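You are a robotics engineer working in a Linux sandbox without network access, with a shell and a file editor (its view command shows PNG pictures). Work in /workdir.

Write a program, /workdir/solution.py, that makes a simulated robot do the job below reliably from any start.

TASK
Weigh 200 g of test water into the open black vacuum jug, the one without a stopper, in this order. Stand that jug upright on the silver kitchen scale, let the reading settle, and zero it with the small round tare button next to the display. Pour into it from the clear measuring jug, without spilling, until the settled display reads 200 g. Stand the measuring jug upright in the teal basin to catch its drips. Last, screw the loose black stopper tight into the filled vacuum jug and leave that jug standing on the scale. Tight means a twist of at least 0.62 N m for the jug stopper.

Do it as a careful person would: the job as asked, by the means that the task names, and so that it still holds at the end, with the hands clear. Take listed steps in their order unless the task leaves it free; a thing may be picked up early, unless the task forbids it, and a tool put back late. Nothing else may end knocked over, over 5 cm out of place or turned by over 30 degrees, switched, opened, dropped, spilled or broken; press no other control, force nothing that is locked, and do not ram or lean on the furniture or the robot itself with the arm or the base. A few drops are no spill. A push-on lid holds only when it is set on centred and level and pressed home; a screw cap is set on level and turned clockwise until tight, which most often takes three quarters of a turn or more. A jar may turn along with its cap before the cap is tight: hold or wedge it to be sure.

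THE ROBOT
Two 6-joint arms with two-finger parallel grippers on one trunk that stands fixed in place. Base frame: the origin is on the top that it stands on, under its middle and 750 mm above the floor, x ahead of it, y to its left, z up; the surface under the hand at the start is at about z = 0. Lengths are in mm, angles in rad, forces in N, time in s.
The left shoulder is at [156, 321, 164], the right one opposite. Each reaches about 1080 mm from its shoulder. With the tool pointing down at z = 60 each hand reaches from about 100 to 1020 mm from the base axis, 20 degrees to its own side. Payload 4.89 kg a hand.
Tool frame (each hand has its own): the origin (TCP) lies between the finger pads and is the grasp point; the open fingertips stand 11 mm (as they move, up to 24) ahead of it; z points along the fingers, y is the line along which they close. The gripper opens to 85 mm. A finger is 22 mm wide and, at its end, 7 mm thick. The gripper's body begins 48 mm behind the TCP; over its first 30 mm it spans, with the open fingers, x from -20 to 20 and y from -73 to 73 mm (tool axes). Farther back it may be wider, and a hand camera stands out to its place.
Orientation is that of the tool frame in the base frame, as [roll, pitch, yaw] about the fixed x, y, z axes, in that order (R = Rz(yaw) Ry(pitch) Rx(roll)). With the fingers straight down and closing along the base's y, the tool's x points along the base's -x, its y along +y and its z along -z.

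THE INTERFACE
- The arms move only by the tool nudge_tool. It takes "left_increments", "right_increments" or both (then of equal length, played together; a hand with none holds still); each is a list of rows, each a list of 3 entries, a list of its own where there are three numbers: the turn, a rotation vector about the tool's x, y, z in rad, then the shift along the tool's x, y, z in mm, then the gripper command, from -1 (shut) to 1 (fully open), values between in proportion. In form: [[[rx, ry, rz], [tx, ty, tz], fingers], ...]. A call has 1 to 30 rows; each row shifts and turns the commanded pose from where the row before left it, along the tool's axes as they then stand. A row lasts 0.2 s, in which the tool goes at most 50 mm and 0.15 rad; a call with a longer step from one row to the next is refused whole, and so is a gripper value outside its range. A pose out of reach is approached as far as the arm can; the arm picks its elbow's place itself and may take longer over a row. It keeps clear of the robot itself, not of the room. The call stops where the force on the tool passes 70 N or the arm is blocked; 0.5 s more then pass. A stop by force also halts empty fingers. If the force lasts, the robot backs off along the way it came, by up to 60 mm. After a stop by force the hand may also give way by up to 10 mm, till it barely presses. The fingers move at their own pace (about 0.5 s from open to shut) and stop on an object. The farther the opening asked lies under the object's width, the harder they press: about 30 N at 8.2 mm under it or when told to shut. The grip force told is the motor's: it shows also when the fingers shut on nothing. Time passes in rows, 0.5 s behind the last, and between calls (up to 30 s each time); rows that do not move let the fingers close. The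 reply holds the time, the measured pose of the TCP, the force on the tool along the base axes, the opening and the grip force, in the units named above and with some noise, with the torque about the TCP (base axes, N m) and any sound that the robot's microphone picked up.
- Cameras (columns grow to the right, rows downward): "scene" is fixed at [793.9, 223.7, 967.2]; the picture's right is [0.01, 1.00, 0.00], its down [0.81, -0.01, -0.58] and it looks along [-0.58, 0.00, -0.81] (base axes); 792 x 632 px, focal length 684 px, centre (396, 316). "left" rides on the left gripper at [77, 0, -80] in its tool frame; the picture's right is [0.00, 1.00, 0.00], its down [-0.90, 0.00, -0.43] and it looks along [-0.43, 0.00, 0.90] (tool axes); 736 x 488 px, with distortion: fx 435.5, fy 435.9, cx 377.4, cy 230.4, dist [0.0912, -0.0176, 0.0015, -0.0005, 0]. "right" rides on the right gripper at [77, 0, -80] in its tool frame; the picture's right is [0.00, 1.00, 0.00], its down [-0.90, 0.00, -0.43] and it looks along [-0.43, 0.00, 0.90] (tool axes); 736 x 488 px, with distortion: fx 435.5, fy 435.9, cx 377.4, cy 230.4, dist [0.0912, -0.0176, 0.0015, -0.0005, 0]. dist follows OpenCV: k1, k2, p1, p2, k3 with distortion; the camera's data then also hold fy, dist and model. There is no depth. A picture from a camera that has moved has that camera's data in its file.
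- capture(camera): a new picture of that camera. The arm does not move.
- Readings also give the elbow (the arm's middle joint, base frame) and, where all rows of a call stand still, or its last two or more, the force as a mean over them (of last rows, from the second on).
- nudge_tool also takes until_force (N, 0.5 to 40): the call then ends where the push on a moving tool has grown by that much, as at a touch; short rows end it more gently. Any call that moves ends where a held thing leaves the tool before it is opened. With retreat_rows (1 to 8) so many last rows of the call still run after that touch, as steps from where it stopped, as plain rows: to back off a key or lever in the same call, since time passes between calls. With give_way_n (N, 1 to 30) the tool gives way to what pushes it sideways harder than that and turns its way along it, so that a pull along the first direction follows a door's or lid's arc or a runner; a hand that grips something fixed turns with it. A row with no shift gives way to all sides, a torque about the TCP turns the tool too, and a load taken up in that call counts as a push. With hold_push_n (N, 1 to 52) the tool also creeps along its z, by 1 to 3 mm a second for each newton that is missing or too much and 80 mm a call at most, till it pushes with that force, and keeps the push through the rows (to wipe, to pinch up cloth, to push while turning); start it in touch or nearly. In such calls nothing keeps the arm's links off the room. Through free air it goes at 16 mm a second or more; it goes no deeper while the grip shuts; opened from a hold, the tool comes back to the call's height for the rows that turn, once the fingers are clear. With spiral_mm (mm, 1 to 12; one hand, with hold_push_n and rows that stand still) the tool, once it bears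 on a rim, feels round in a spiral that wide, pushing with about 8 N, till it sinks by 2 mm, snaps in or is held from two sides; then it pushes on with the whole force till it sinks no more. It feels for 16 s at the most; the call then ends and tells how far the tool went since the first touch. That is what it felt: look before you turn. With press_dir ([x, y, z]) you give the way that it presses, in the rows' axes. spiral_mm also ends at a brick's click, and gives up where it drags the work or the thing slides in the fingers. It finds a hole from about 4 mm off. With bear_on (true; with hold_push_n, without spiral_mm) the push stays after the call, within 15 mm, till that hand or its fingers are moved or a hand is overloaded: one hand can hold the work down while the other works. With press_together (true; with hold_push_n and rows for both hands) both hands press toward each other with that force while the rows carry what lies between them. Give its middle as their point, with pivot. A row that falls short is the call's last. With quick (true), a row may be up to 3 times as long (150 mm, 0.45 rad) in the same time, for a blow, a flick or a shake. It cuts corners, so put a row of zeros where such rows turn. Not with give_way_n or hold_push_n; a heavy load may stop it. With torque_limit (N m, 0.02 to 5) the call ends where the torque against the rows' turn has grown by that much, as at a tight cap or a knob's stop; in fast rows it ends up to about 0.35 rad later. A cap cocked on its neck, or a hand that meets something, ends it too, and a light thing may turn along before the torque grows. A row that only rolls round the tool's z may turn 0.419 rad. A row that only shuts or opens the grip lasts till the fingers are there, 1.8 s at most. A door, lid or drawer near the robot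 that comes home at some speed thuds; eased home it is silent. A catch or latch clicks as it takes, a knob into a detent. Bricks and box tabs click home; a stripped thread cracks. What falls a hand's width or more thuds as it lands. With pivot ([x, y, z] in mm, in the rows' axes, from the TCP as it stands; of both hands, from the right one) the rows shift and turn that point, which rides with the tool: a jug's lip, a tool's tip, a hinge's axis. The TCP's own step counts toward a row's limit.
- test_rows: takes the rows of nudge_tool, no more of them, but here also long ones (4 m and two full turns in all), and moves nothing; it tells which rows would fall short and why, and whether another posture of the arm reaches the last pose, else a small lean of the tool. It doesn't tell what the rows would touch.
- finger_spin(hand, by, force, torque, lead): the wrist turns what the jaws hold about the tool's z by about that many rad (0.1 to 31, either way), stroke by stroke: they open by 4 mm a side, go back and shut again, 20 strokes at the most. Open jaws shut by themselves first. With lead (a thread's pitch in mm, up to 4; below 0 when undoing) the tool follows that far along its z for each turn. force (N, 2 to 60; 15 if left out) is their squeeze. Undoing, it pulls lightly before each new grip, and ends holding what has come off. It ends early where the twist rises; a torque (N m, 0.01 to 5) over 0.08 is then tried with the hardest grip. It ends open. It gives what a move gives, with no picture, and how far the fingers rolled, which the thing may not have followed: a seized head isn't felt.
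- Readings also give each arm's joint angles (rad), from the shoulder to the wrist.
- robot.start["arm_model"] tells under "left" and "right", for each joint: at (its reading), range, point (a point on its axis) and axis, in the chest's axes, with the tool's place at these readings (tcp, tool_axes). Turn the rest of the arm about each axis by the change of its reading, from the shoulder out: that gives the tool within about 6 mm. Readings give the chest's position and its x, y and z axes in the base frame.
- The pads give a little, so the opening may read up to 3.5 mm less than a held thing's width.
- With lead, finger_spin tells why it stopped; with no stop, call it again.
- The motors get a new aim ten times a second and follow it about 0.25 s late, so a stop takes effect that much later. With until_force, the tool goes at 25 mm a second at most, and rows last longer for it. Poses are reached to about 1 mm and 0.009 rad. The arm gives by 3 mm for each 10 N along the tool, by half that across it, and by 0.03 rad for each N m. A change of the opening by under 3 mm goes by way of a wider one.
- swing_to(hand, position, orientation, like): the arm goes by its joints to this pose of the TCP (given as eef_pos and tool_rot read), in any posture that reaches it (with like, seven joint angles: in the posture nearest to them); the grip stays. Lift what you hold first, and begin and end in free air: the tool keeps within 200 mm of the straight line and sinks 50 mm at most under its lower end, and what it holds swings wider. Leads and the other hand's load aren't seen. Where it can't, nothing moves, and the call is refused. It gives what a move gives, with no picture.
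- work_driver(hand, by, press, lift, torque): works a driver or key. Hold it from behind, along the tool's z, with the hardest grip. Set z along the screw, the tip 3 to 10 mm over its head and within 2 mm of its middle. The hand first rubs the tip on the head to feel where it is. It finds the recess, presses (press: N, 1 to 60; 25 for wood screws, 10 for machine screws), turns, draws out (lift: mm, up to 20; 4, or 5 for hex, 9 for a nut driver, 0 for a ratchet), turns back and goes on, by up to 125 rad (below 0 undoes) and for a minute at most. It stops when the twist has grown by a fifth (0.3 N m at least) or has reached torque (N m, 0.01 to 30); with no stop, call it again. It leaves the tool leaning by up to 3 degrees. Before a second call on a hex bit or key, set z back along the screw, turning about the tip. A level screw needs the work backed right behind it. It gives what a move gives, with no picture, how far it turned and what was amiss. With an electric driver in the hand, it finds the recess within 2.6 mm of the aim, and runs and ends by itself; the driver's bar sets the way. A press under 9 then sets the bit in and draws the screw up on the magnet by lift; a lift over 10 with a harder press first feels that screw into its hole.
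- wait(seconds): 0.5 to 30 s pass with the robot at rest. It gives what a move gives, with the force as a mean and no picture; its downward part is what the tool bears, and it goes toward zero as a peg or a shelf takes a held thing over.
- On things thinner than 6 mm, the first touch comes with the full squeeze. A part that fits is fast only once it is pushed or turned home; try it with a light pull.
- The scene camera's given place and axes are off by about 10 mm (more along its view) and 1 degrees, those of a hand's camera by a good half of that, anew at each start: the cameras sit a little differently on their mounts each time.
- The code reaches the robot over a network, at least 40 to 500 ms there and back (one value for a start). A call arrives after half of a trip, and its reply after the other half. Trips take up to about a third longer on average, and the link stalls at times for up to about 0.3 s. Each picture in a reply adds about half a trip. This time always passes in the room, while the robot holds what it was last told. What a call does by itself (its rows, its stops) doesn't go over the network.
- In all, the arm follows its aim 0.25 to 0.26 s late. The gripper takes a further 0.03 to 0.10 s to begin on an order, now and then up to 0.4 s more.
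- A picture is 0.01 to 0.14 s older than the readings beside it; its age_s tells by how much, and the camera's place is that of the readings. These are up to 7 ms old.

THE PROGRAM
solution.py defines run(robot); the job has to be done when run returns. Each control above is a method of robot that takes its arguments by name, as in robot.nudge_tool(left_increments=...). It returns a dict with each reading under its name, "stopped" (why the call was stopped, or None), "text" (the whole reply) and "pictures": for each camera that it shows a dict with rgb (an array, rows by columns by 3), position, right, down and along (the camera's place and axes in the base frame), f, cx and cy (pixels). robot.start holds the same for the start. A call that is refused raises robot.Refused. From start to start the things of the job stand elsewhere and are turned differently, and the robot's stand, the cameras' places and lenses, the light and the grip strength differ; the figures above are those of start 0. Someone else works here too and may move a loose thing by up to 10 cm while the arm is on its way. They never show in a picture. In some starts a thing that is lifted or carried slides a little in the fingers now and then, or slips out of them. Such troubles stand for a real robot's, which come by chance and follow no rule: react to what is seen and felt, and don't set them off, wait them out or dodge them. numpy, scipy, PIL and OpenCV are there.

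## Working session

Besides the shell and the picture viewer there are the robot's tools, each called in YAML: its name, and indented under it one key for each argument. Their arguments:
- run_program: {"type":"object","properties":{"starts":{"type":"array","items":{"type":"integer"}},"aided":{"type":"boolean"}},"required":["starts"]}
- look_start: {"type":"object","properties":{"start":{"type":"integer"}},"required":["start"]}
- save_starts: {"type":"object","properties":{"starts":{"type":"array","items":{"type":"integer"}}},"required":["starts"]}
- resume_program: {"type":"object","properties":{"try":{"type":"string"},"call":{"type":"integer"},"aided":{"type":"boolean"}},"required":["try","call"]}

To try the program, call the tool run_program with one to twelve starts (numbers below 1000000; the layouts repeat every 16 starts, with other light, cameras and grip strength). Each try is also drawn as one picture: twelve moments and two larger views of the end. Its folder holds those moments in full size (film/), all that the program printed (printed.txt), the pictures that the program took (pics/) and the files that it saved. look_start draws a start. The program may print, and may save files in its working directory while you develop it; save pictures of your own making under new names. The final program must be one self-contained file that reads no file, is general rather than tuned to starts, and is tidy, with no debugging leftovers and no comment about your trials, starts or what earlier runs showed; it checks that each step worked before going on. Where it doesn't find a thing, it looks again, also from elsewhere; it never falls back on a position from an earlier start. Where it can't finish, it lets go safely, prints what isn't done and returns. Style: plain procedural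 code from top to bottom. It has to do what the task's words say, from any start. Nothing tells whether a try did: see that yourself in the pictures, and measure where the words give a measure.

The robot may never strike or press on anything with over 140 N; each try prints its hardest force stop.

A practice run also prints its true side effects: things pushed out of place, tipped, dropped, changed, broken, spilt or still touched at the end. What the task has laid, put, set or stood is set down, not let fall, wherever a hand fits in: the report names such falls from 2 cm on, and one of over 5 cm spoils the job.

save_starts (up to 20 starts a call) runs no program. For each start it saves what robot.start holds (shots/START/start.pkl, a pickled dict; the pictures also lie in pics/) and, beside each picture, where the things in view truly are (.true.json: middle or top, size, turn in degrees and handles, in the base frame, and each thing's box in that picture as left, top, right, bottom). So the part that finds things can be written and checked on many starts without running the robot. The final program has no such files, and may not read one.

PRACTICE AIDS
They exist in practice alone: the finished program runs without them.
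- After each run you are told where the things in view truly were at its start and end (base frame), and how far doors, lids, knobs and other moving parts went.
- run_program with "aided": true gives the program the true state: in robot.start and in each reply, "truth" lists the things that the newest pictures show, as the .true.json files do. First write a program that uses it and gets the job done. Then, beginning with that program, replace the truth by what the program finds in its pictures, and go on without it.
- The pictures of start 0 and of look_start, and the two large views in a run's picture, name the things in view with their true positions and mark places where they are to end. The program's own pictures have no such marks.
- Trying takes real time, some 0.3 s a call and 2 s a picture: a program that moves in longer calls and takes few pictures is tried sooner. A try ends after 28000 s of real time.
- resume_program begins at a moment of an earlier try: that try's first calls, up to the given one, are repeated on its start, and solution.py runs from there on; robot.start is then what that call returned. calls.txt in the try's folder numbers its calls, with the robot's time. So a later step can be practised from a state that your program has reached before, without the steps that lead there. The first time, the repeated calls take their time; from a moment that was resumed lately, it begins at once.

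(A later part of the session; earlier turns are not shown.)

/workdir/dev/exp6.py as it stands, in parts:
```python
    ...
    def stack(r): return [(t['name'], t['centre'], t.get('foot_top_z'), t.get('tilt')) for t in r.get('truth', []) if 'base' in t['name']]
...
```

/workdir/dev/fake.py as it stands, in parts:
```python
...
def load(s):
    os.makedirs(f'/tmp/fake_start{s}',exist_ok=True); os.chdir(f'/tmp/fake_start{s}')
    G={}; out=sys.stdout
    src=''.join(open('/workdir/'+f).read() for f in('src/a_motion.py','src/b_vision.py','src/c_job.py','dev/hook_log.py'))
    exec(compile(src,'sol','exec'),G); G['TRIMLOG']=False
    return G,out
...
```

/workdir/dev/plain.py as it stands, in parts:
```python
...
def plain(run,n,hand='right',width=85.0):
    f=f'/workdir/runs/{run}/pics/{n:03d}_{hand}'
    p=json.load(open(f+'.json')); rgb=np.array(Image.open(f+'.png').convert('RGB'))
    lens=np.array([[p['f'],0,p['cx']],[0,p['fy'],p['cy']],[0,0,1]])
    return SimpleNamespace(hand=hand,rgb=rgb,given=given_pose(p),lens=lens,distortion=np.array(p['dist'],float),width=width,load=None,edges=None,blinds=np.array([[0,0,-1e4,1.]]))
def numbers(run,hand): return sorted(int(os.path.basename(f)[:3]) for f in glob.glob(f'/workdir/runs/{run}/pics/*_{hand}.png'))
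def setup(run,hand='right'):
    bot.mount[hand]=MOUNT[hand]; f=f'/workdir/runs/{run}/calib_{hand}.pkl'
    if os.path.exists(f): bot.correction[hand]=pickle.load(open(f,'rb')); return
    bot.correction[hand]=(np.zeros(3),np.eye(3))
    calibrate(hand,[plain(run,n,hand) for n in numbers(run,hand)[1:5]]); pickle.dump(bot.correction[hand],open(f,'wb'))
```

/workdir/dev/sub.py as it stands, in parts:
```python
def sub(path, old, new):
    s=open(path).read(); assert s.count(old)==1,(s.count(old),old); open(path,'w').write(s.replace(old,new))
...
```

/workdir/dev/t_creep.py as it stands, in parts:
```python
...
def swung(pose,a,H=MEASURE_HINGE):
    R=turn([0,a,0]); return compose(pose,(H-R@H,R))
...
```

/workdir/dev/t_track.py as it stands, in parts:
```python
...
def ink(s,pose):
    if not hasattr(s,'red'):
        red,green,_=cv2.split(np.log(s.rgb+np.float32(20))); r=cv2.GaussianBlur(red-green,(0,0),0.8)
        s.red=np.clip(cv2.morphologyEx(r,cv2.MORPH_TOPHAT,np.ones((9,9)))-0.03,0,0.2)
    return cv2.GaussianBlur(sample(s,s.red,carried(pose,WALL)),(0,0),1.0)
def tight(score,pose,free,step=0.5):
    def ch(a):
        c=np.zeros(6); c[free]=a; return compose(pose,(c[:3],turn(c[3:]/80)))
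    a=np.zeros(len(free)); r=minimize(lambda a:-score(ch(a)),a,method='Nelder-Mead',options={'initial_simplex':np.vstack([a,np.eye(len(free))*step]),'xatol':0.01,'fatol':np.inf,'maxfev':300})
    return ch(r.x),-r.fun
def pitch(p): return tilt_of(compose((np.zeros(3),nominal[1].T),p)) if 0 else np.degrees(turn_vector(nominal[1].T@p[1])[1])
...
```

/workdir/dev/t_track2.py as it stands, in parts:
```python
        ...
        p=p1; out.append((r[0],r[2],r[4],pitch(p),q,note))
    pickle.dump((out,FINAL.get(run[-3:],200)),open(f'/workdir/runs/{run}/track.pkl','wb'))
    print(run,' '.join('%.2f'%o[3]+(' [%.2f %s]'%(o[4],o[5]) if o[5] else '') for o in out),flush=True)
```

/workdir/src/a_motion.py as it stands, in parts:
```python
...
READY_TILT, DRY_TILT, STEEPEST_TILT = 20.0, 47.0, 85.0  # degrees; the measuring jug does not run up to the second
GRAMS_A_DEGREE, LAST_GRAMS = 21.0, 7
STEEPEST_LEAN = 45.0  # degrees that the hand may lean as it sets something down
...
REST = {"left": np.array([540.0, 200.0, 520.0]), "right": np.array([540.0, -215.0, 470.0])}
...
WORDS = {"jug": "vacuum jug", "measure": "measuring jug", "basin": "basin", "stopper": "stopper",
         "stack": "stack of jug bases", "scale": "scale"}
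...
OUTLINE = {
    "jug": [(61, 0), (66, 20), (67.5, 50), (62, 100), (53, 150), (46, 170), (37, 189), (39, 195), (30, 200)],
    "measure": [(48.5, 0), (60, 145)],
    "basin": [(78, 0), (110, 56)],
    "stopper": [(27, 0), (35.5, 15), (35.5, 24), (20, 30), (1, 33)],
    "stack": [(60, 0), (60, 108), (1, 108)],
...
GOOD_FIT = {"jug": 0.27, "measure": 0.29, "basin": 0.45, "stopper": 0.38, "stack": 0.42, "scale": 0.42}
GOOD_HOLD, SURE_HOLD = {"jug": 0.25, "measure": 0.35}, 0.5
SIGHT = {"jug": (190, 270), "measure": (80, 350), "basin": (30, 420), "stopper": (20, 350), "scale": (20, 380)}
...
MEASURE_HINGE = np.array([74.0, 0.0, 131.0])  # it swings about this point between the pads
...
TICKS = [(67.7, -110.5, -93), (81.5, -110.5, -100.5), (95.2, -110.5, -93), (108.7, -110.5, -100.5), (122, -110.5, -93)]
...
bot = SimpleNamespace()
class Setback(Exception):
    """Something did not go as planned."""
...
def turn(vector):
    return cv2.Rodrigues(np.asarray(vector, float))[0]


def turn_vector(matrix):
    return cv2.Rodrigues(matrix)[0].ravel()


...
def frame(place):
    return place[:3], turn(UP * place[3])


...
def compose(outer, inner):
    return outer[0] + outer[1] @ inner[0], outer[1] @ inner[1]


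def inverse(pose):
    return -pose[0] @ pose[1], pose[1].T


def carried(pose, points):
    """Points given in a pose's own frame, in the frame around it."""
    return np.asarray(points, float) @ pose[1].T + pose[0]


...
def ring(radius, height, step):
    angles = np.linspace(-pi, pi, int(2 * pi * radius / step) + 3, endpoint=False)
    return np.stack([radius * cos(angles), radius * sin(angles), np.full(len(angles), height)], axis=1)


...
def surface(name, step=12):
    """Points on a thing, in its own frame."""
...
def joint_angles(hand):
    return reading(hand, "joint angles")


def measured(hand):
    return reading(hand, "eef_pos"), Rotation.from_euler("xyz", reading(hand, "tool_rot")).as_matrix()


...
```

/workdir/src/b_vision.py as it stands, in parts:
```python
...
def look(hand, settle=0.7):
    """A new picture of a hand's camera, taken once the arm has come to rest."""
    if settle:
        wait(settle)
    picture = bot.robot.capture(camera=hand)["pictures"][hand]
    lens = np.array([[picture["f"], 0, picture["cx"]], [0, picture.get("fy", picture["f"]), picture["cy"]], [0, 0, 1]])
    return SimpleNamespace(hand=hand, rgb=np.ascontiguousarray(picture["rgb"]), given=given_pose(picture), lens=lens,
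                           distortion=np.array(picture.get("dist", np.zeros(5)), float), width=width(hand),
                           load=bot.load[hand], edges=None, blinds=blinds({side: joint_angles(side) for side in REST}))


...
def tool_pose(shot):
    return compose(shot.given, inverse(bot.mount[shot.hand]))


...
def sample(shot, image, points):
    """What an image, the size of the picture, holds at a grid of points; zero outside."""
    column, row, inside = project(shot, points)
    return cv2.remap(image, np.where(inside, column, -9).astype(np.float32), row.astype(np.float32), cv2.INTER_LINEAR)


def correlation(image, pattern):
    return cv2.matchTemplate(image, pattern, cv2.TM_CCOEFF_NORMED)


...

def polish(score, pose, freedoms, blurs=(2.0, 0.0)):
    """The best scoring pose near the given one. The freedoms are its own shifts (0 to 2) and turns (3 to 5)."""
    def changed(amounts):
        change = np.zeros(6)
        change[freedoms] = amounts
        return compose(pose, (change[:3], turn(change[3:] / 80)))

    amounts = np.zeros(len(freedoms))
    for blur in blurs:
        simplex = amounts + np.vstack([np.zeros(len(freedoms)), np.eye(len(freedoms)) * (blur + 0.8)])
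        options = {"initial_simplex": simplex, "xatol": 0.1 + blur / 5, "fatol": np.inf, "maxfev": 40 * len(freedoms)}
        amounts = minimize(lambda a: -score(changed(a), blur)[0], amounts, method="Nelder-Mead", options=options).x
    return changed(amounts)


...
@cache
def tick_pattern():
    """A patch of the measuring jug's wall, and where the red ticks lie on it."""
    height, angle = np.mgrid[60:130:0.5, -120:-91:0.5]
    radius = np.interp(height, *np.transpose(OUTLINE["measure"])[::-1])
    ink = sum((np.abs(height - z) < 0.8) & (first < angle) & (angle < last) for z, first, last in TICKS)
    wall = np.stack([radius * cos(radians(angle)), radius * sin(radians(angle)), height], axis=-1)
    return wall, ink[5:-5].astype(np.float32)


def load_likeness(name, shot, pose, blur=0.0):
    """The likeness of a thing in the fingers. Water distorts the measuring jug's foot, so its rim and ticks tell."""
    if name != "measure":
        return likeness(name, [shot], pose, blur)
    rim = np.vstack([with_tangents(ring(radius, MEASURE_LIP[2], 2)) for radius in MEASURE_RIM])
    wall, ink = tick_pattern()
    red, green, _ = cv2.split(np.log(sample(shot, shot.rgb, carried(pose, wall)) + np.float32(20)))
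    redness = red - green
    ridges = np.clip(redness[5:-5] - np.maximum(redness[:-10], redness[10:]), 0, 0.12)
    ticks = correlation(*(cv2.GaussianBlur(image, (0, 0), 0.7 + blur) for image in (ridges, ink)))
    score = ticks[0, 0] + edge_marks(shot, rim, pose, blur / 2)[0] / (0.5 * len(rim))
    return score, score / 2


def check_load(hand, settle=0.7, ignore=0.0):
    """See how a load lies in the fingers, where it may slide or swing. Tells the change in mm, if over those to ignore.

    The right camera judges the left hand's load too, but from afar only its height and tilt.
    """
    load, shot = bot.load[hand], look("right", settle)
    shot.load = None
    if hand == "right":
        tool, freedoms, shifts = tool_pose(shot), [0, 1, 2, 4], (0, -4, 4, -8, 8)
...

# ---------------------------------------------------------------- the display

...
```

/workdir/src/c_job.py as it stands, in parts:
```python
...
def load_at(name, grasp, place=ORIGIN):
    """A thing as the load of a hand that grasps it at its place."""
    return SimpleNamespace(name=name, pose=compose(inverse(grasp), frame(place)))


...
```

View /tmp/b147.png

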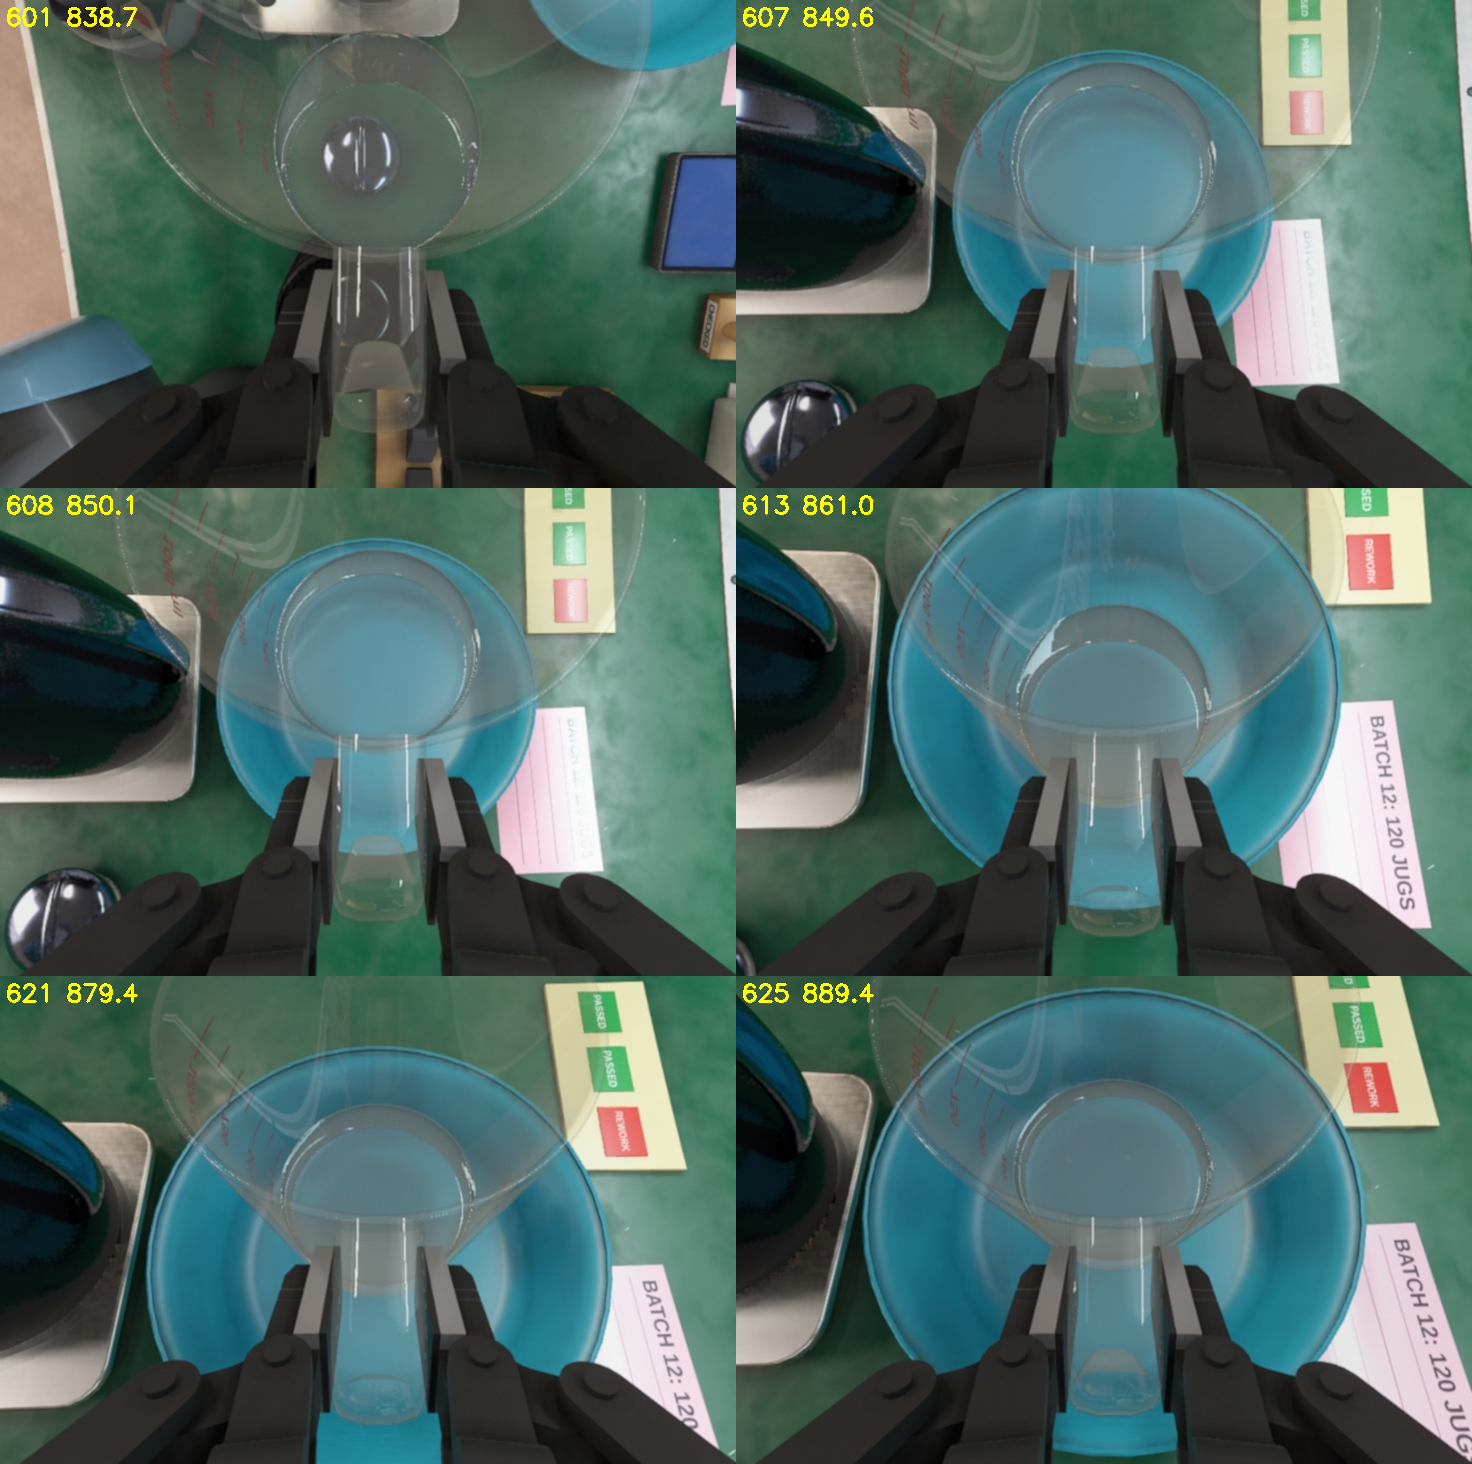

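```bash
cd /workdir/dev; cat > t_after.py <<'E'
"""after the pour: print-tracking against the shape fit"""
from t_track import *
def lowest(P): return carried(P,ring(48.5,0,5))[:,2].min()
for key in sys.argv[1:]:
    run=[k for k in B if k.endswith(key)][0]; setup(run,'right')
    calls=[l.split() for l in open(f'/workdir/runs/{run}/calls.txt')]
    caps=[c for c in calls if c[3]=='capture']; pics=sorted((n,h) for h in('left','right') for n in numbers(run,h) if n)
    R=pickle.load(open(f'/workdir/runs/{run}/creep.pkl','rb')); p=pickle.load(open(f'/workdir/runs/{run}/hold0.pkl','rb')); ref=None
    print(run)
    for (n,h),c in zip(pics,caps):
        if h!='right' or n<R[0][0]: continue
        s=plain(run,n,'right',21.); T=tool_pose(s)
        if ref is None: ref=ink(s,compose(T,p))
        tex=lambda p,b=0: correlation(*(cv2.GaussianBlur(i,(0,0),b+.01) for i in (ink(s,compose(T,p)),ref)))[0,0]
        if n<=R[-1][0]: p,q=tight(tex,p,[0,2,4]); continue
        st=max((swung(p,a) for a in np.arange(-.9,.9,.04)),key=lambda p:tex(p,4))
        p1,_=tight(lambda p:tex(p,4),st,[0,2,4],2); p1,q=tight(tex,p1,[0,1,2,4])
        b,q4,P=widefit(s); h4=compose(b,nominal)
        if q4<.33: break
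        print('  ',n,'z %.0f'%T[0][2],'| print q %.2f pitch %5.1f'%(q,pitch(p1)),np.round(inverse(p1)[0],1),'low %.1f'%lowest(compose(T,p1)),'| shape q %.2f pitch %5.1f'%(q4,pitch(h4)),np.round(inverse(h4)[0],1),'low %.1f'%lowest(P),flush=True)
        if q>.5: p=p1
E
(timeout 550 python3 t_after.py 147 112 128 138 146 126 > /tmp/c1.txt 2>&1 &  timeout 550 python3 t_after.py 125 123 133 129 140 136 > /tmp/c2.txt 2>&1; wait); cat /tmp/c1.txt /tmp/c2.txt
```

```text
033_start147
   601 z 320 | print q 0.89 pitch   3.5 [ 81.9  -0.  132.4] low 151.6 | shape q 0.59 pitch   3.4 [ 81.7   0.1 132.3] low 151.7
   607 z 247 | print q 0.89 pitch   1.8 [ 82.2   0.2 132.5] low 111.2 | shape q 0.55 pitch   1.5 [ 82.5   1.3 134.2] low 109.0
   608 z 247 | print q 0.88 pitch   1.8 [ 82.1   0.1 132.3] low 111.3 | shape q 0.56 pitch   1.6 [ 81.8   0.2 131.8] low 111.5
   613 z 158 | print q 0.86 pitch -10.7 [ 81.   -0.4 129.7] low 5.1 | shape q 0.62 pitch -18.8 [ 89.4  -0.9 147.1] low -26.8
   621 z 153 | print q 0.88 pitch -11.0 [ 81.6  -0.1 130.2] low 20.6 | shape q 0.59 pitch -11.0 [ 83.1   1.  132.8] low 18.0
   625 z 129 | print q 0.91 pitch  -5.1 [ 82.6   0.3 131. ] low 2.4 | shape q 0.57 pitch  -4.8 [ 83.2   1.1 133.3] low 0.4
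   633 z 148 | print q 0.87 pitch -12.2 [ 82.1   0.1 129.5] low 15.1 | shape q 0.56 pitch -12.5 [ 83.5   1.4 131.7] low 12.1
   649 z 149 | print q 0.93 pitch -12.5 [ 82.1   0.  129.5] low 13.5 | shape q 0.65 pitch -12.6 [ 83.3   0.9 131.3] low 11.4
   653 z 124 | print q 0.95 pitch  -4.2 [ 82.6  -0.3 129.2] low -1.0 | shape q 0.65 pitch  -4.5 [ 82.9  -0.  129.4] low -1.3
026_start112
   370 z 206 | print q 0.78 pitch -37.6 [ 82.6   0.6 125.8] low 26.4 | shape q 0.66 pitch -38.1 [ 83.2   0.7 125. ] low 26.4
   371 z 206 | print q 0.78 pitch -37.6 [ 82.4   0.5 125.6] low 26.8 | shape q 0.66 pitch -38.1 [ 83.2   0.8 125. ] low 26.6
   383 z 177 | print q 0.77 pitch -39.5 [ 85.8   3.1 125.6] low -4.1 | shape q 0.67 pitch -38.5 [ 84.6   2.7 126.5] low -3.6
032_start128
   510 z 319 | print q 0.89 pitch  12.9 [ 85.7   1.  138.5] low 144.4 | shape q 0.50 pitch  11.9 [ 85.    0.1 133.9] low 147.6
   517 z 248 | print q 0.80 pitch  12.5 [ 85.8   0.9 138. ] low 109.9 | shape q 0.45 pitch  12.8 [ 85.5   0.8 138.4] low 109.9
   518 z 248 | print q 0.80 pitch  12.6 [ 86.3   1.7 140.5] low 107.6 | shape q 0.45 pitch  13.2 [ 85.2   0.8 139. ] low 109.6
   526 z 141 | print q 0.89 pitch  11.9 [ 86.8   1.6 140. ] low 0.5 | shape q 0.54 pitch  11.8 [ 85.4  -0.2 134.6] low 5.5
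033_start138
   358 z 312 | print q 0.90 pitch   0.2 [ 79.7   1.4 125. ] low 147.6 | shape q 0.60 pitch   0.2 [ 79.7   1.3 125.1] low 147.6
   362 z 239 | print q 0.73 pitch  -0.3 [ 80.4   1.8 125.3] low 108.4 | shape q 0.57 pitch   1.6 [ 79.2   1.1 127.2] low 110.6
   363 z 239 | print q 0.73 pitch  -0.3 [ 80.3   1.7 125.1] low 108.6 | shape q 0.57 pitch   0.9 [ 79.4   1.2 126.1] low 110.1
   371 z 127 | print q 0.86 pitch  -0.0 [ 80.1   1.3 124.7] low 1.9 | shape q 0.61 pitch   0.7 [ 79.3  -0.1 123.5] low 3.6
033_start146
   480 z 312 | print q 0.88 pitch   4.2 [ 77.4  -0.  126.6] low 150.5 | shape q 0.60 pitch   4.7 [ 77.3  -0.4 126.9] low 150.9
   485 z 240 | print q 0.86 pitch   4.3 [ 77.3  -0.1 126.6] low 113.8 | shape q 0.56 pitch   4.3 [ 77.4  -0.3 126.4] low 114.0
   486 z 240 | print q 0.87 pitch   4.3 [ 77.3  -0.1 126.6] low 113.7 | shape q 0.56 pitch   4.0 [ 77.4   0.2 126.6] low 113.5
   498 z 130 | print q 0.87 pitch   5.0 [ 77.3  -0.2 126.9] low 3.3 | shape q 0.56 pitch   4.8 [ 77.3  -0.3 126.4] low 3.6
032_start126
   401 z 310 | print q 0.83 pitch   2.0 [ 79.1   1.2 127.7] low 147.8 | shape q 0.57 pitch   1.5 [ 78.2   0.3 124.7] low 150.2
   408 z 239 | print q 0.83 pitch   2.0 [ 79.2   1.2 127.8] low 110.2 | shape q 0.57 pitch   1.6 [ 78.4   0.3 124.9] low 112.4
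   409 z 239 | print q 0.82 pitch   2.0 [ 79.2   1.3 127.9] low 110.1 | shape q 0.57 pitch   1.9 [ 78.6   0.4 125.9] low 112.0
   417 z 129 | print q 0.89 pitch   2.2 [ 78.9   1.  127.6] low 2.0 | shape q 0.55 pitch   2.4 [ 78.5   0.4 126.7] low 3.0
026_start125
   477 z 202 | print q 0.73 pitch   7.2 [ 79.5  -0.3 129.2] low 73.7 | shape q 0.52 pitch   7.5 [ 79.6   0.8 131.8] low 71.4
   478 z 202 | print q 0.73 pitch   7.1 [ 79.5  -0.3 129.1] low 73.8 | shape q 0.53 pitch   7.4 [ 79.6   1.1 132.1] low 71.0
   495 z 165 | print q 0.90 pitch  -6.3 [ 80.5  -0.3 129.2] low 10.2 | shape q 0.65 pitch  -6.2 [ 81.2   0.  130.3] low 9.2
026_start123
   461 z 203 | print q 0.89 pitch  -9.4 [ 80.8   0.4 128.8] low 41.8 | shape q 0.55 pitch -16.8 [ 87.2   0.9 148.9] low 11.4
   462 z 203 | print q 0.89 pitch  -9.4 [ 80.8   0.3 128.8] low 41.7 | shape q 0.53 pitch -16.7 [ 87.2   0.8 148.9] low 11.3
032_start133
   395 z 317 | print q 0.84 pitch   0.8 [ 84.2   1.3 131. ] low 149.4 | shape q 0.54 pitch   0.5 [ 83.2   0.5 128.1] low 151.9
   402 z 242 | print q 0.83 pitch  -4.0 [ 84.4   1.1 131.1] low 100.5 | shape q 0.56 pitch  -3.3 [ 84.3   1.1 132.4] low 100.8
   403 z 242 | print q 0.83 pitch  -4.0 [ 84.4   1.1 131.2] low 100.5 | shape q 0.56 pitch  -3.2 [ 84.2   1.1 132.5] low 100.8
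   413 z 142 | print q 0.92 pitch  -7.3 [ 84.5   1.1 131.2] low 2.0 | shape q 0.57 pitch  -6.9 [ 83.8   0.8 131.1] low 2.9
   418 z 133 | print q 0.92 pitch  -3.5 [ 84.4   1.3 131.2] low 2.1 | shape q 0.55 pitch  -6.4 [ 84.3  -1.8 150.6] low -23.7
032_start129
   501 z 313 | print q 0.95 pitch   7.8 [ 76.8  -0.  128.1] low 151.5 | shape q 0.58 pitch   7.8 [ 76.7  -0.  128.1] low 151.6
   506 z 240 | print q 0.83 pitch   7.9 [ 76.6  -0.1 128.2] low 112.3 | shape q 0.55 pitch   8.5 [ 76.6  -0.1 129.3] low 111.5
   507 z 240 | print q 0.84 pitch   7.8 [ 76.9   0.2 128.7] low 111.8 | shape q 0.56 pitch   8.6 [ 76.6  -0.1 129.4] low 111.4
   515 z 133 | print q 0.89 pitch   8.1 [ 76.9   0.1 128.5] low 4.1 | shape q 0.57 pitch   8.4 [ 76.7  -0.1 128.6] low 4.2
033_start140
   373 z 312 | print q 0.91 pitch  -3.2 [ 79.6   0.3 127.6] low 149.3 | shape q 0.61 pitch  -2.8 [ 79.5   0.2 128.3] low 149.3
   378 z 242 | print q 0.82 pitch  -3.8 [ 79.9   0.1 126.4] low 113.4 | shape q 0.61 pitch  -3.0 [ 80.1   1.2 130. ] low 111.3
   379 z 242 | print q 0.83 pitch  -3.7 [ 80.2   0.3 127.1] low 112.7 | shape q 0.60 pitch  -3.1 [ 80.1   1.2 129.8] low 111.4
   388 z 142 | print q 0.86 pitch  -7.0 [ 80.6   0.1 128.5] low 5.1 | shape q 0.60 pitch  -7.1 [ 81.1   1.1 130.6] low 2.8
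   392 z 132 | print q 0.86 pitch  -2.7 [ 80.4  -1.  126.8] low 5.6 | shape q 0.61 pitch  -3.3 [ 81.   -0.2 127.6] low 4.5
032_start136
   385 z 313 | print q 0.95 pitch   0.3 [ 80.6   1.5 126.6] low 147.3 | shape q 0.60 pitch   1.8 [ 79.4  -0.2 125.5] low 150.7
   392 z 239 | print q 0.91 pitch   0.2 [ 80.6   1.4 126.2] low 108.7 | shape q 0.57 pitch   1.4 [ 80.3   1.6 128.8] low 108.8
   393 z 239 | print q 0.91 pitch   0.2 [ 80.7   1.5 126.4] low 108.5 | shape q 0.57 pitch   1.3 [ 80.3   1.6 128.6] low 108.8
   401 z 131 | print q 0.94 pitch   0.2 [ 80.5   1.3 126.1] low 2.1 | shape q 0.57 pitch   0.7 [ 79.2   0.1 124.1] low 5.4
```

```bash
cd /workdir; cp -r src dev/src_old_7; cat dev/sub.py; cat > /tmp/edit.py <<'E'
exec(open('/workdir/dev/sub.py').read())
sub(A, '''GRAMS_A_DEGREE, LAST_GRAMS = 21.0, 7''', '''GRAMS_A_DEGREE, LAST_GRAMS = 21.0, 9''')
sub(A, '''GOOD_HOLD, SURE_HOLD = {"jug": 0.25, "measure": 0.35}, 0.5''', '''GOOD_HOLD, SURE_HOLD, SURE_PRINT = {"jug": 0.25, "measure": 0.35}, 0.5, 0.6''')
sub(B, '''load=bot.load[hand], edges=None, blinds=blinds({side: joint_angles(side) for side in REST}))''',
'''load=bot.load[hand], edges=None, ink=None,
                           blinds=blinds({side: joint_angles(side) for side in REST}))''')
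sub(B, '''def polish(score, pose, freedoms, blurs=(2.0, 0.0)):''', '''def polish(score, pose, freedoms, blurs=(2.0, 0.0), tolerance=0.1):''')
sub(B, '''        options = {"initial_simplex": simplex, "xatol": 0.1 + blur / 5, "fatol": np.inf, "maxfev": 40 * len(freedoms)}''',
'''        options = dict(initial_simplex=simplex, xatol=tolerance + blur / 5, fatol=np.inf, maxfev=40 * len(freedoms))''')
s=open(B).read(); i=s.index('@cache\ndef tick_pattern'); j=s.index('def load_likeness')
s=s[:i]+'''@cache
def wall_patch(lowest, first, last):
    """A patch of the measuring jug's wall between two angles in degrees: its points, their heights and their angles."""
    height, angle = np.mgrid[lowest:130:0.5, first:last:0.5]
    radius = np.interp(height, *np.transpose(OUTLINE["measure"])[::-1])
    return np.stack([radius * cos(radians(angle)), radius * sin(radians(angle)), height], axis=-1), height, angle


@cache
def tick_pattern():
    """A patch of the measuring jug's wall, and where the red ticks lie on it."""
    wall, height, angle = wall_patch(60, -120, -91)
    ink = sum((np.abs(height - z) < 0.8) & (first < angle) & (angle < last) for z, first, last in TICKS)
    return wall, ink[5:-5].astype(np.float32)


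'''+s[j:]
i=s.index('def check_load'); j=s.index('# ---------------------------------------------------------------- the display')
s=s[:i]+'''def fit_load(hand, shot):
    """How a load lies in the fingers, by its shape.

    The right camera judges the left hand's load too, but from afar only its height and tilt.
    """
    load = bot.load[hand]
    if hand == "right":
        tool, freedoms, shifts = tool_pose(shot), [0, 1, 2, 4], (0, -4, 4, -8, 8)
    else:
        tool, freedoms, shifts = measured(hand), [2, 4], (0,)

    def score(slide, blur=0.0):
        return load_likeness(load.name, shot, compose(compose(tool, slide), load.pose), blur)

    def fit(angles, count):
        slides = [(np.array([x, 0.0, z]), turn([0, a, 0])) for x in shifts for z in (0, -4, 4, 8, 12) for a in angles]
        slides = slides[:1] + sorted(slides, key=lambda slide: -score(slide, 3.0)[0])[:count]
        return max((polish(score, slide, freedoms) for slide in slides), key=score)

    best = fit((0, -0.05, 0.05, -0.1, 0.1, -0.16, 0.16), 3)
    if load.name == "measure" and (score(best)[1] < SURE_HOLD or np.linalg.norm(turn_vector(best[1])) > 0.12):
        best = max(best, fit(np.arange(-0.95, 1.0, 0.06), 6), key=score)
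    if score(best)[1] < GOOD_HOLD[load.name]:
        raise Setback(f"the {WORDS[load.name]} does not lie in the fingers as it should")
    return compose(best, load.pose)


def red_print(shot, hold):
    """The red print on the measuring jug's wall, unrolled, if the jug lies so in the fingers."""
    if shot.ink is None:
        red, green, _ = cv2.split(np.log(shot.rgb + np.float32(20)))
        ridges = cv2.morphologyEx(cv2.GaussianBlur(red - green, (0, 0), 0.8), cv2.MORPH_TOPHAT, np.ones((9, 9)))
        shot.ink = np.clip(ridges - 0.03, 0, 0.2)
    return sample(shot, shot.ink, carried(compose(tool_pose(shot), hold), wall_patch(50, -116, -70)[0]))


def follow_print(load, shot):
    """How the measuring jug lies in the fingers, by the print as it was seen before: finer than by its shape."""
    def score(hold, blur=0.0):
        images = red_print(shot, hold), load.ink
        return correlation(*(cv2.GaussianBlur(image, (0, 0), 1 + 2 * blur) for image in images))[0]

    swings = [turn([0, angle, 0]) for angle in 0.04 * np.arange(-22, 23)]
    holds = [compose(load.pose, (MEASURE_HINGE - swing @ MEASURE_HINGE, swing)) for swing in swings]
    best = polish(score, max(holds, key=lambda hold: score(hold, 2.0)[0]), [0, 2, 4], (2.0, 0.0, 0.0), 0.01)
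    return best if score(best)[0] > SURE_PRINT else None


def check_load(hand, settle=0.7, ignore=0.0):
    """See how a load lies in the fingers, where it may slide or swing. Tells the change in mm, if over those to ignore."""
    load, shot = bot.load[hand], look("right", settle)
    shot.load = None
    hold = None if load.ink is None else follow_print(load, shot)
    if hold is None:
        hold = fit_load(hand, shot)
        if load.name == "measure":
            load.ink = red_print(shot, hold)
    points = surface(load.name, 20)
    change = np.linalg.norm(carried(hold, points) - carried(load.pose, points), axis=1).max()
    if change <= ignore:
        return 0.0
    load.pose = hold
    return change


'''+s[j:]
open(B,'w').write(s)
sub(C, '''    return SimpleNamespace(name=name, pose=compose(inverse(grasp), frame(place)))''', '''    return SimpleNamespace(name=name, pose=compose(inverse(grasp), frame(place)), ink=None)''')
E
python3 /tmp/edit.py; grep -n "SimpleNamespace(" src/*.py
cat > dev/t_chain.py <<'E'
"""the new check_load over all pictures of a run in which the measuring jug is held"""
from t_creep import *
import vis, plain as PL
def pitch(p): return np.degrees(turn_vector(nominal[1].T@p[1])[1])
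def lowest(P): return carried(P,ring(48.5,0,5))[:,2].min()
for key in sys.argv[1:]:
    run=[k for k in B if k.endswith(key)][0]; setup(run,'right')
    R=pickle.load(open(f'/workdir/runs/{run}/creep.pkl','rb')); TR={o[0]:o[3] for o in pickle.load(open(f'/workdir/runs/{run}/track.pkl','rb'))[0]}
    ns=numbers(run,'right'); z=lambda n:tool_pose(plain(run,n))[0][2]
    k=ns.index(R[0][0])
    while z(ns[k])>200: k-=1
    L=bot.load={'right':SimpleNamespace(name='measure',pose=nominal,ink=None)}; L=L['right']; out=[]; d=[]; tt=[]
    for n in ns[k:]:
        s=plain(run,n,'right',21.); s.ink=None; vis.look=lambda *a:s; old=L.ink; t=time.time()
        try: c=check_load('right')
        except Setback: break
        tt.append(time.time()-t)
        q=correlation(*(cv2.GaussianBlur(i,(0,0),1) for i in (red_print(s,L.pose),L.ink)))[0,0]
        if n in TR: d.append(pitch(L.pose)-TR[n])
        if n not in TR or old is not L.ink: out.append('%.1f/%s'%(pitch(L.pose),'FIT' if old is not L.ink else '%.0f'%(100*q))+('(low %.0f)'%lowest(compose(tool_pose(s),L.pose)) if z(n)<180 else ''))
        elif n==R[-1][0]: out.append('..%.0f..'%(100*q))
    print(key,' '.join(out),'\n    diff to track',' '.join('%.2f'%(x-d[0]) for x in d),' time %.1f'%np.median(tt),flush=True)
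E
cd dev; (timeout 550 python3 t_chain.py 147 112 128 138 146 126 132 137 114 > /tmp/c1.txt 2>&1 &  timeout 550 python3 t_chain.py 125 123 133 129 140 136 143 115 119 > /tmp/c2.txt 2>&1; wait); cat /tmp/c1.txt /tmp/c2.txt
```

```text
def sub(path, old, new):
    s=open(path).read(); assert s.count(old)==1,(s.count(old),old); open(path,'w').write(s.replace(old,new))
A,B,C='/workdir/src/a_motion.py','/workdir/src/b_vision.py','/workdir/src/c_job.py'
src/a_motion.py:116:bot = SimpleNamespace()
src/b_vision.py:9:    return SimpleNamespace(hand=hand, rgb=np.ascontiguousarray(picture["rgb"]), given=given_pose(picture), lens=lens,
src/c_job.py:5:    return SimpleNamespace(name=name, pose=compose(inverse(grasp), frame(place)), ink=None)
147 1.4/FIT(low 15) -4.6/93 -4.6/92 -4.6/91 -4.6/92 -4.5/90 -4.6/91 -4.5/91 ..94.. 3.5/95 1.7/91 1.7/90 -10.7/86(low 4) -10.9/84(low 21) -5.0/88(low 4) -12.1/84(low 16) -12.4/92(low 14) -4.2/95(low -1) 
    diff to track 0.00 0.00 -0.01 0.12 0.09 0.11 0.09 0.11 0.08 0.13 0.10 0.06 0.13 0.12 0.07 -0.04 -0.03 -0.05 -0.04 0.07 -0.01 0.00 -0.09 0.03 -0.04 -0.00 -0.02 -0.05 -0.03  time 0.4
112 1.3/FIT(low 17) -3.9/85 -4.2/89 -3.3/90 -3.3/89 -3.3/89 -0.7/90 -0.7/89 -0.7/89 -0.5/89 ..91.. -37.4/84 -37.4/85 -40.4/68(low 5) 
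    diff to track 0.00 0.06 0.05 -0.01 0.03 0.12 0.11 0.09  time 0.4
128 1.6/FIT(low 16) 1.6/92 1.6/95 1.6/95 1.6/95 1.6/94 1.5/95 1.5/95 ..82.. 13.6/82 13.3/72 13.3/72 12.9/81(low 4) 
    diff to track 0.00 -0.03 -0.02 0.01 -0.02 -0.01 0.02 0.00 0.05 0.03 0.04 0.10 0.05 -0.09 -0.04 0.00 0.03 -0.01 -0.07 -0.05 0.01 -0.01 0.04 0.10 0.04 0.06 0.02 -0.09 0.03  time 0.4
138 0.7/FIT(low 16) 0.4/79 0.4/81 0.4/81 0.4/81 0.4/81 0.4/80 0.4/81 ..82.. 0.4/79 0.3/72 0.2/73 -0.0/71(low 4) 
    diff to track 0.00 0.01 -0.01 0.03 -0.00 0.00 0.03 0.06 0.03 0.08  time 0.5
146 1.0/FIT(low 17) 0.9/91 0.9/93 0.9/93 0.9/92 1.0/91 1.0/88 1.2/88 ..88.. 4.7/91 4.5/88 4.5/88 5.3/88(low 1) 
    diff to track 0.00 0.00 -0.01 -0.06 -0.04 -0.02 0.03 -0.07 -0.05 -0.03 -0.08 -0.04 -0.02 -0.01 -0.12 -0.07 -0.02 -0.01 -0.02 -0.06  time 0.4
126 1.4/FIT(low 16) 1.3/93 1.3/95 1.3/93 1.3/93 1.4/91 1.5/91 1.6/90 ..90.. 2.9/93 2.7/87 2.8/87 3.0/97(low 3) 
    diff to track 0.00 -0.05 -0.07 0.02 -0.13 -0.02 -0.02 -0.04 0.01 -0.00 -0.04 -0.03  time 0.5
132 1.2/FIT(low 17) 1.1/88 1.1/92 1.1/93 1.0/93 1.0/92 1.1/92 1.2/91 ..91.. 1.2/89 0.4/77 0.4/77 0.4/86(low 5) 
    diff to track 0.00 0.02 0.03 0.05 0.03 0.01 0.01 0.05 0.01 0.06  time 0.6
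137 0.4/FIT(low 18) 0.3/92 0.1/94 0.1/92 0.1/92 0.1/92 0.1/94 0.2/94 ..94.. 0.3/91 -0.1/73 -0.1/75 0.2/97(low 6) 
    diff to track 0.00 0.00 0.05 0.01 0.03 -0.00 0.02 -0.00 0.02 -0.00 0.05  time 0.5
114 0.0/FIT(low 17) -0.1/95 -4.1/90 -4.1/91 -2.8/91 -2.9/89 -2.8/88 -2.8/86 -2.8/87 ..87.. -4.9/76 -4.9/78 
    diff to track 0.00 0.01 -0.03 0.23 0.18 0.17 0.18 0.15 0.16 0.12 0.17 0.15 0.16 0.16  time 0.5
125 1.2/FIT(low 16) 1.1/93 1.0/94 1.0/93 1.1/92 1.2/92 1.3/93 1.5/94 ..91.. 7.4/80 7.4/80 -6.1/95(low 9) 
    diff to track 0.00 0.04 0.02 0.09 0.06 0.02 0.09 0.10 0.11 0.06 0.14 0.07 0.17 0.08 0.16 0.13 -0.05 -0.06 -0.07 -0.04 -0.11  time 0.4
123 1.5/FIT(low 15) 1.4/90 1.3/97 1.4/95 1.4/95 1.5/95 1.5/95 1.7/96 ..94.. -9.2/92 -9.2/92 
    diff to track 0.00 0.05 -0.05 -0.06 -0.05 0.04 -0.01 0.04 -0.03 0.02 -0.01 -0.07 -0.04 -0.04 -0.04 -0.01 -0.02 -0.02  time 0.5
133 -1.0/FIT(low 17) -5.4/86 -5.5/90 -5.5/90 -5.5/90 -5.3/89 -5.2/89 -5.1/91 ..93.. 0.5/88 -4.3/85 -4.3/85 -7.6/92(low 5) -3.8/94(low 5) 
    diff to track 0.00 -0.02 0.02 -0.07 -0.00 -0.02 0.02 0.04 0.02 0.02 -0.07 0.02 0.03 0.02  time 0.4
129 0.8/FIT(low 16) 0.6/93 0.6/95 0.7/94 0.7/93 0.7/93 0.7/95 0.8/94 ..91.. 7.6/92 7.6/75 7.6/76 7.8/94(low 5) 
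    diff to track 0.00 0.02 -0.03 -0.11 0.03 0.02 0.01 0.04 0.01 0.03 0.02 0.04 0.04 -0.00 -0.00 -0.10 0.02 0.00 0.35 0.08 0.03 0.17 -0.03 0.03 0.10 0.05 0.09 0.05 0.07  time 0.5
140 1.3/FIT(low 16) -4.1/86 -4.3/78 -4.3/82 -4.4/80 -4.4/87 -4.3/89 -4.3/92 ..90.. -3.2/88 -3.9/78 -3.9/79 -7.2/86(low 6) -2.9/87(low 4) 
    diff to track 0.00 -0.02 0.05 0.09 0.05 0.03 0.07 0.12 0.06 0.13  time 0.4
136 1.7/FIT(low 14) 1.4/97 1.2/97 1.2/97 1.2/96 1.2/97 1.2/97 1.3/96 ..95.. 1.3/97 1.1/93 1.1/93 1.3/95(low 4) 
    diff to track 0.00 0.01 -0.03 0.00 0.01 0.03 0.04 0.04 0.03  time 0.4
143 1.8/FIT(low 15) 1.6/91 1.8/90 1.7/90 1.7/91 1.8/93 1.8/93 1.9/93 ..93.. 4.0/93 4.1/87 4.1/87 4.5/84(low 4) 
    diff to track 0.00 0.05 0.05 0.06 0.08 0.03 0.10 0.11 0.08 0.10 0.05 0.07 0.07 0.08 0.11  time 0.6
115 1.6/FIT(low 18) 1.3/93 1.5/97 1.5/97 1.6/96 1.7/96 1.7/96 1.8/95 ..95.. -7.4/91 -7.5/91 
    diff to track 0.00 -0.01 -0.01 0.14 0.13 0.16 0.11 0.18 0.10 0.17 0.14 0.15 0.18 0.13 0.15 0.06  time 0.5
119 0.7/FIT(low 17) 0.7/92 0.9/93 1.0/92 1.0/91 1.1/90 1.1/90 1.2/90 ..90.. 1.0/84 1.0/84 
    diff to track 0.00 0.01 0.01 0.07 0.01 -0.02 0.00 0.03 0.03 0.05 0.01 0.02 0.05 0.02  time 0.5
```

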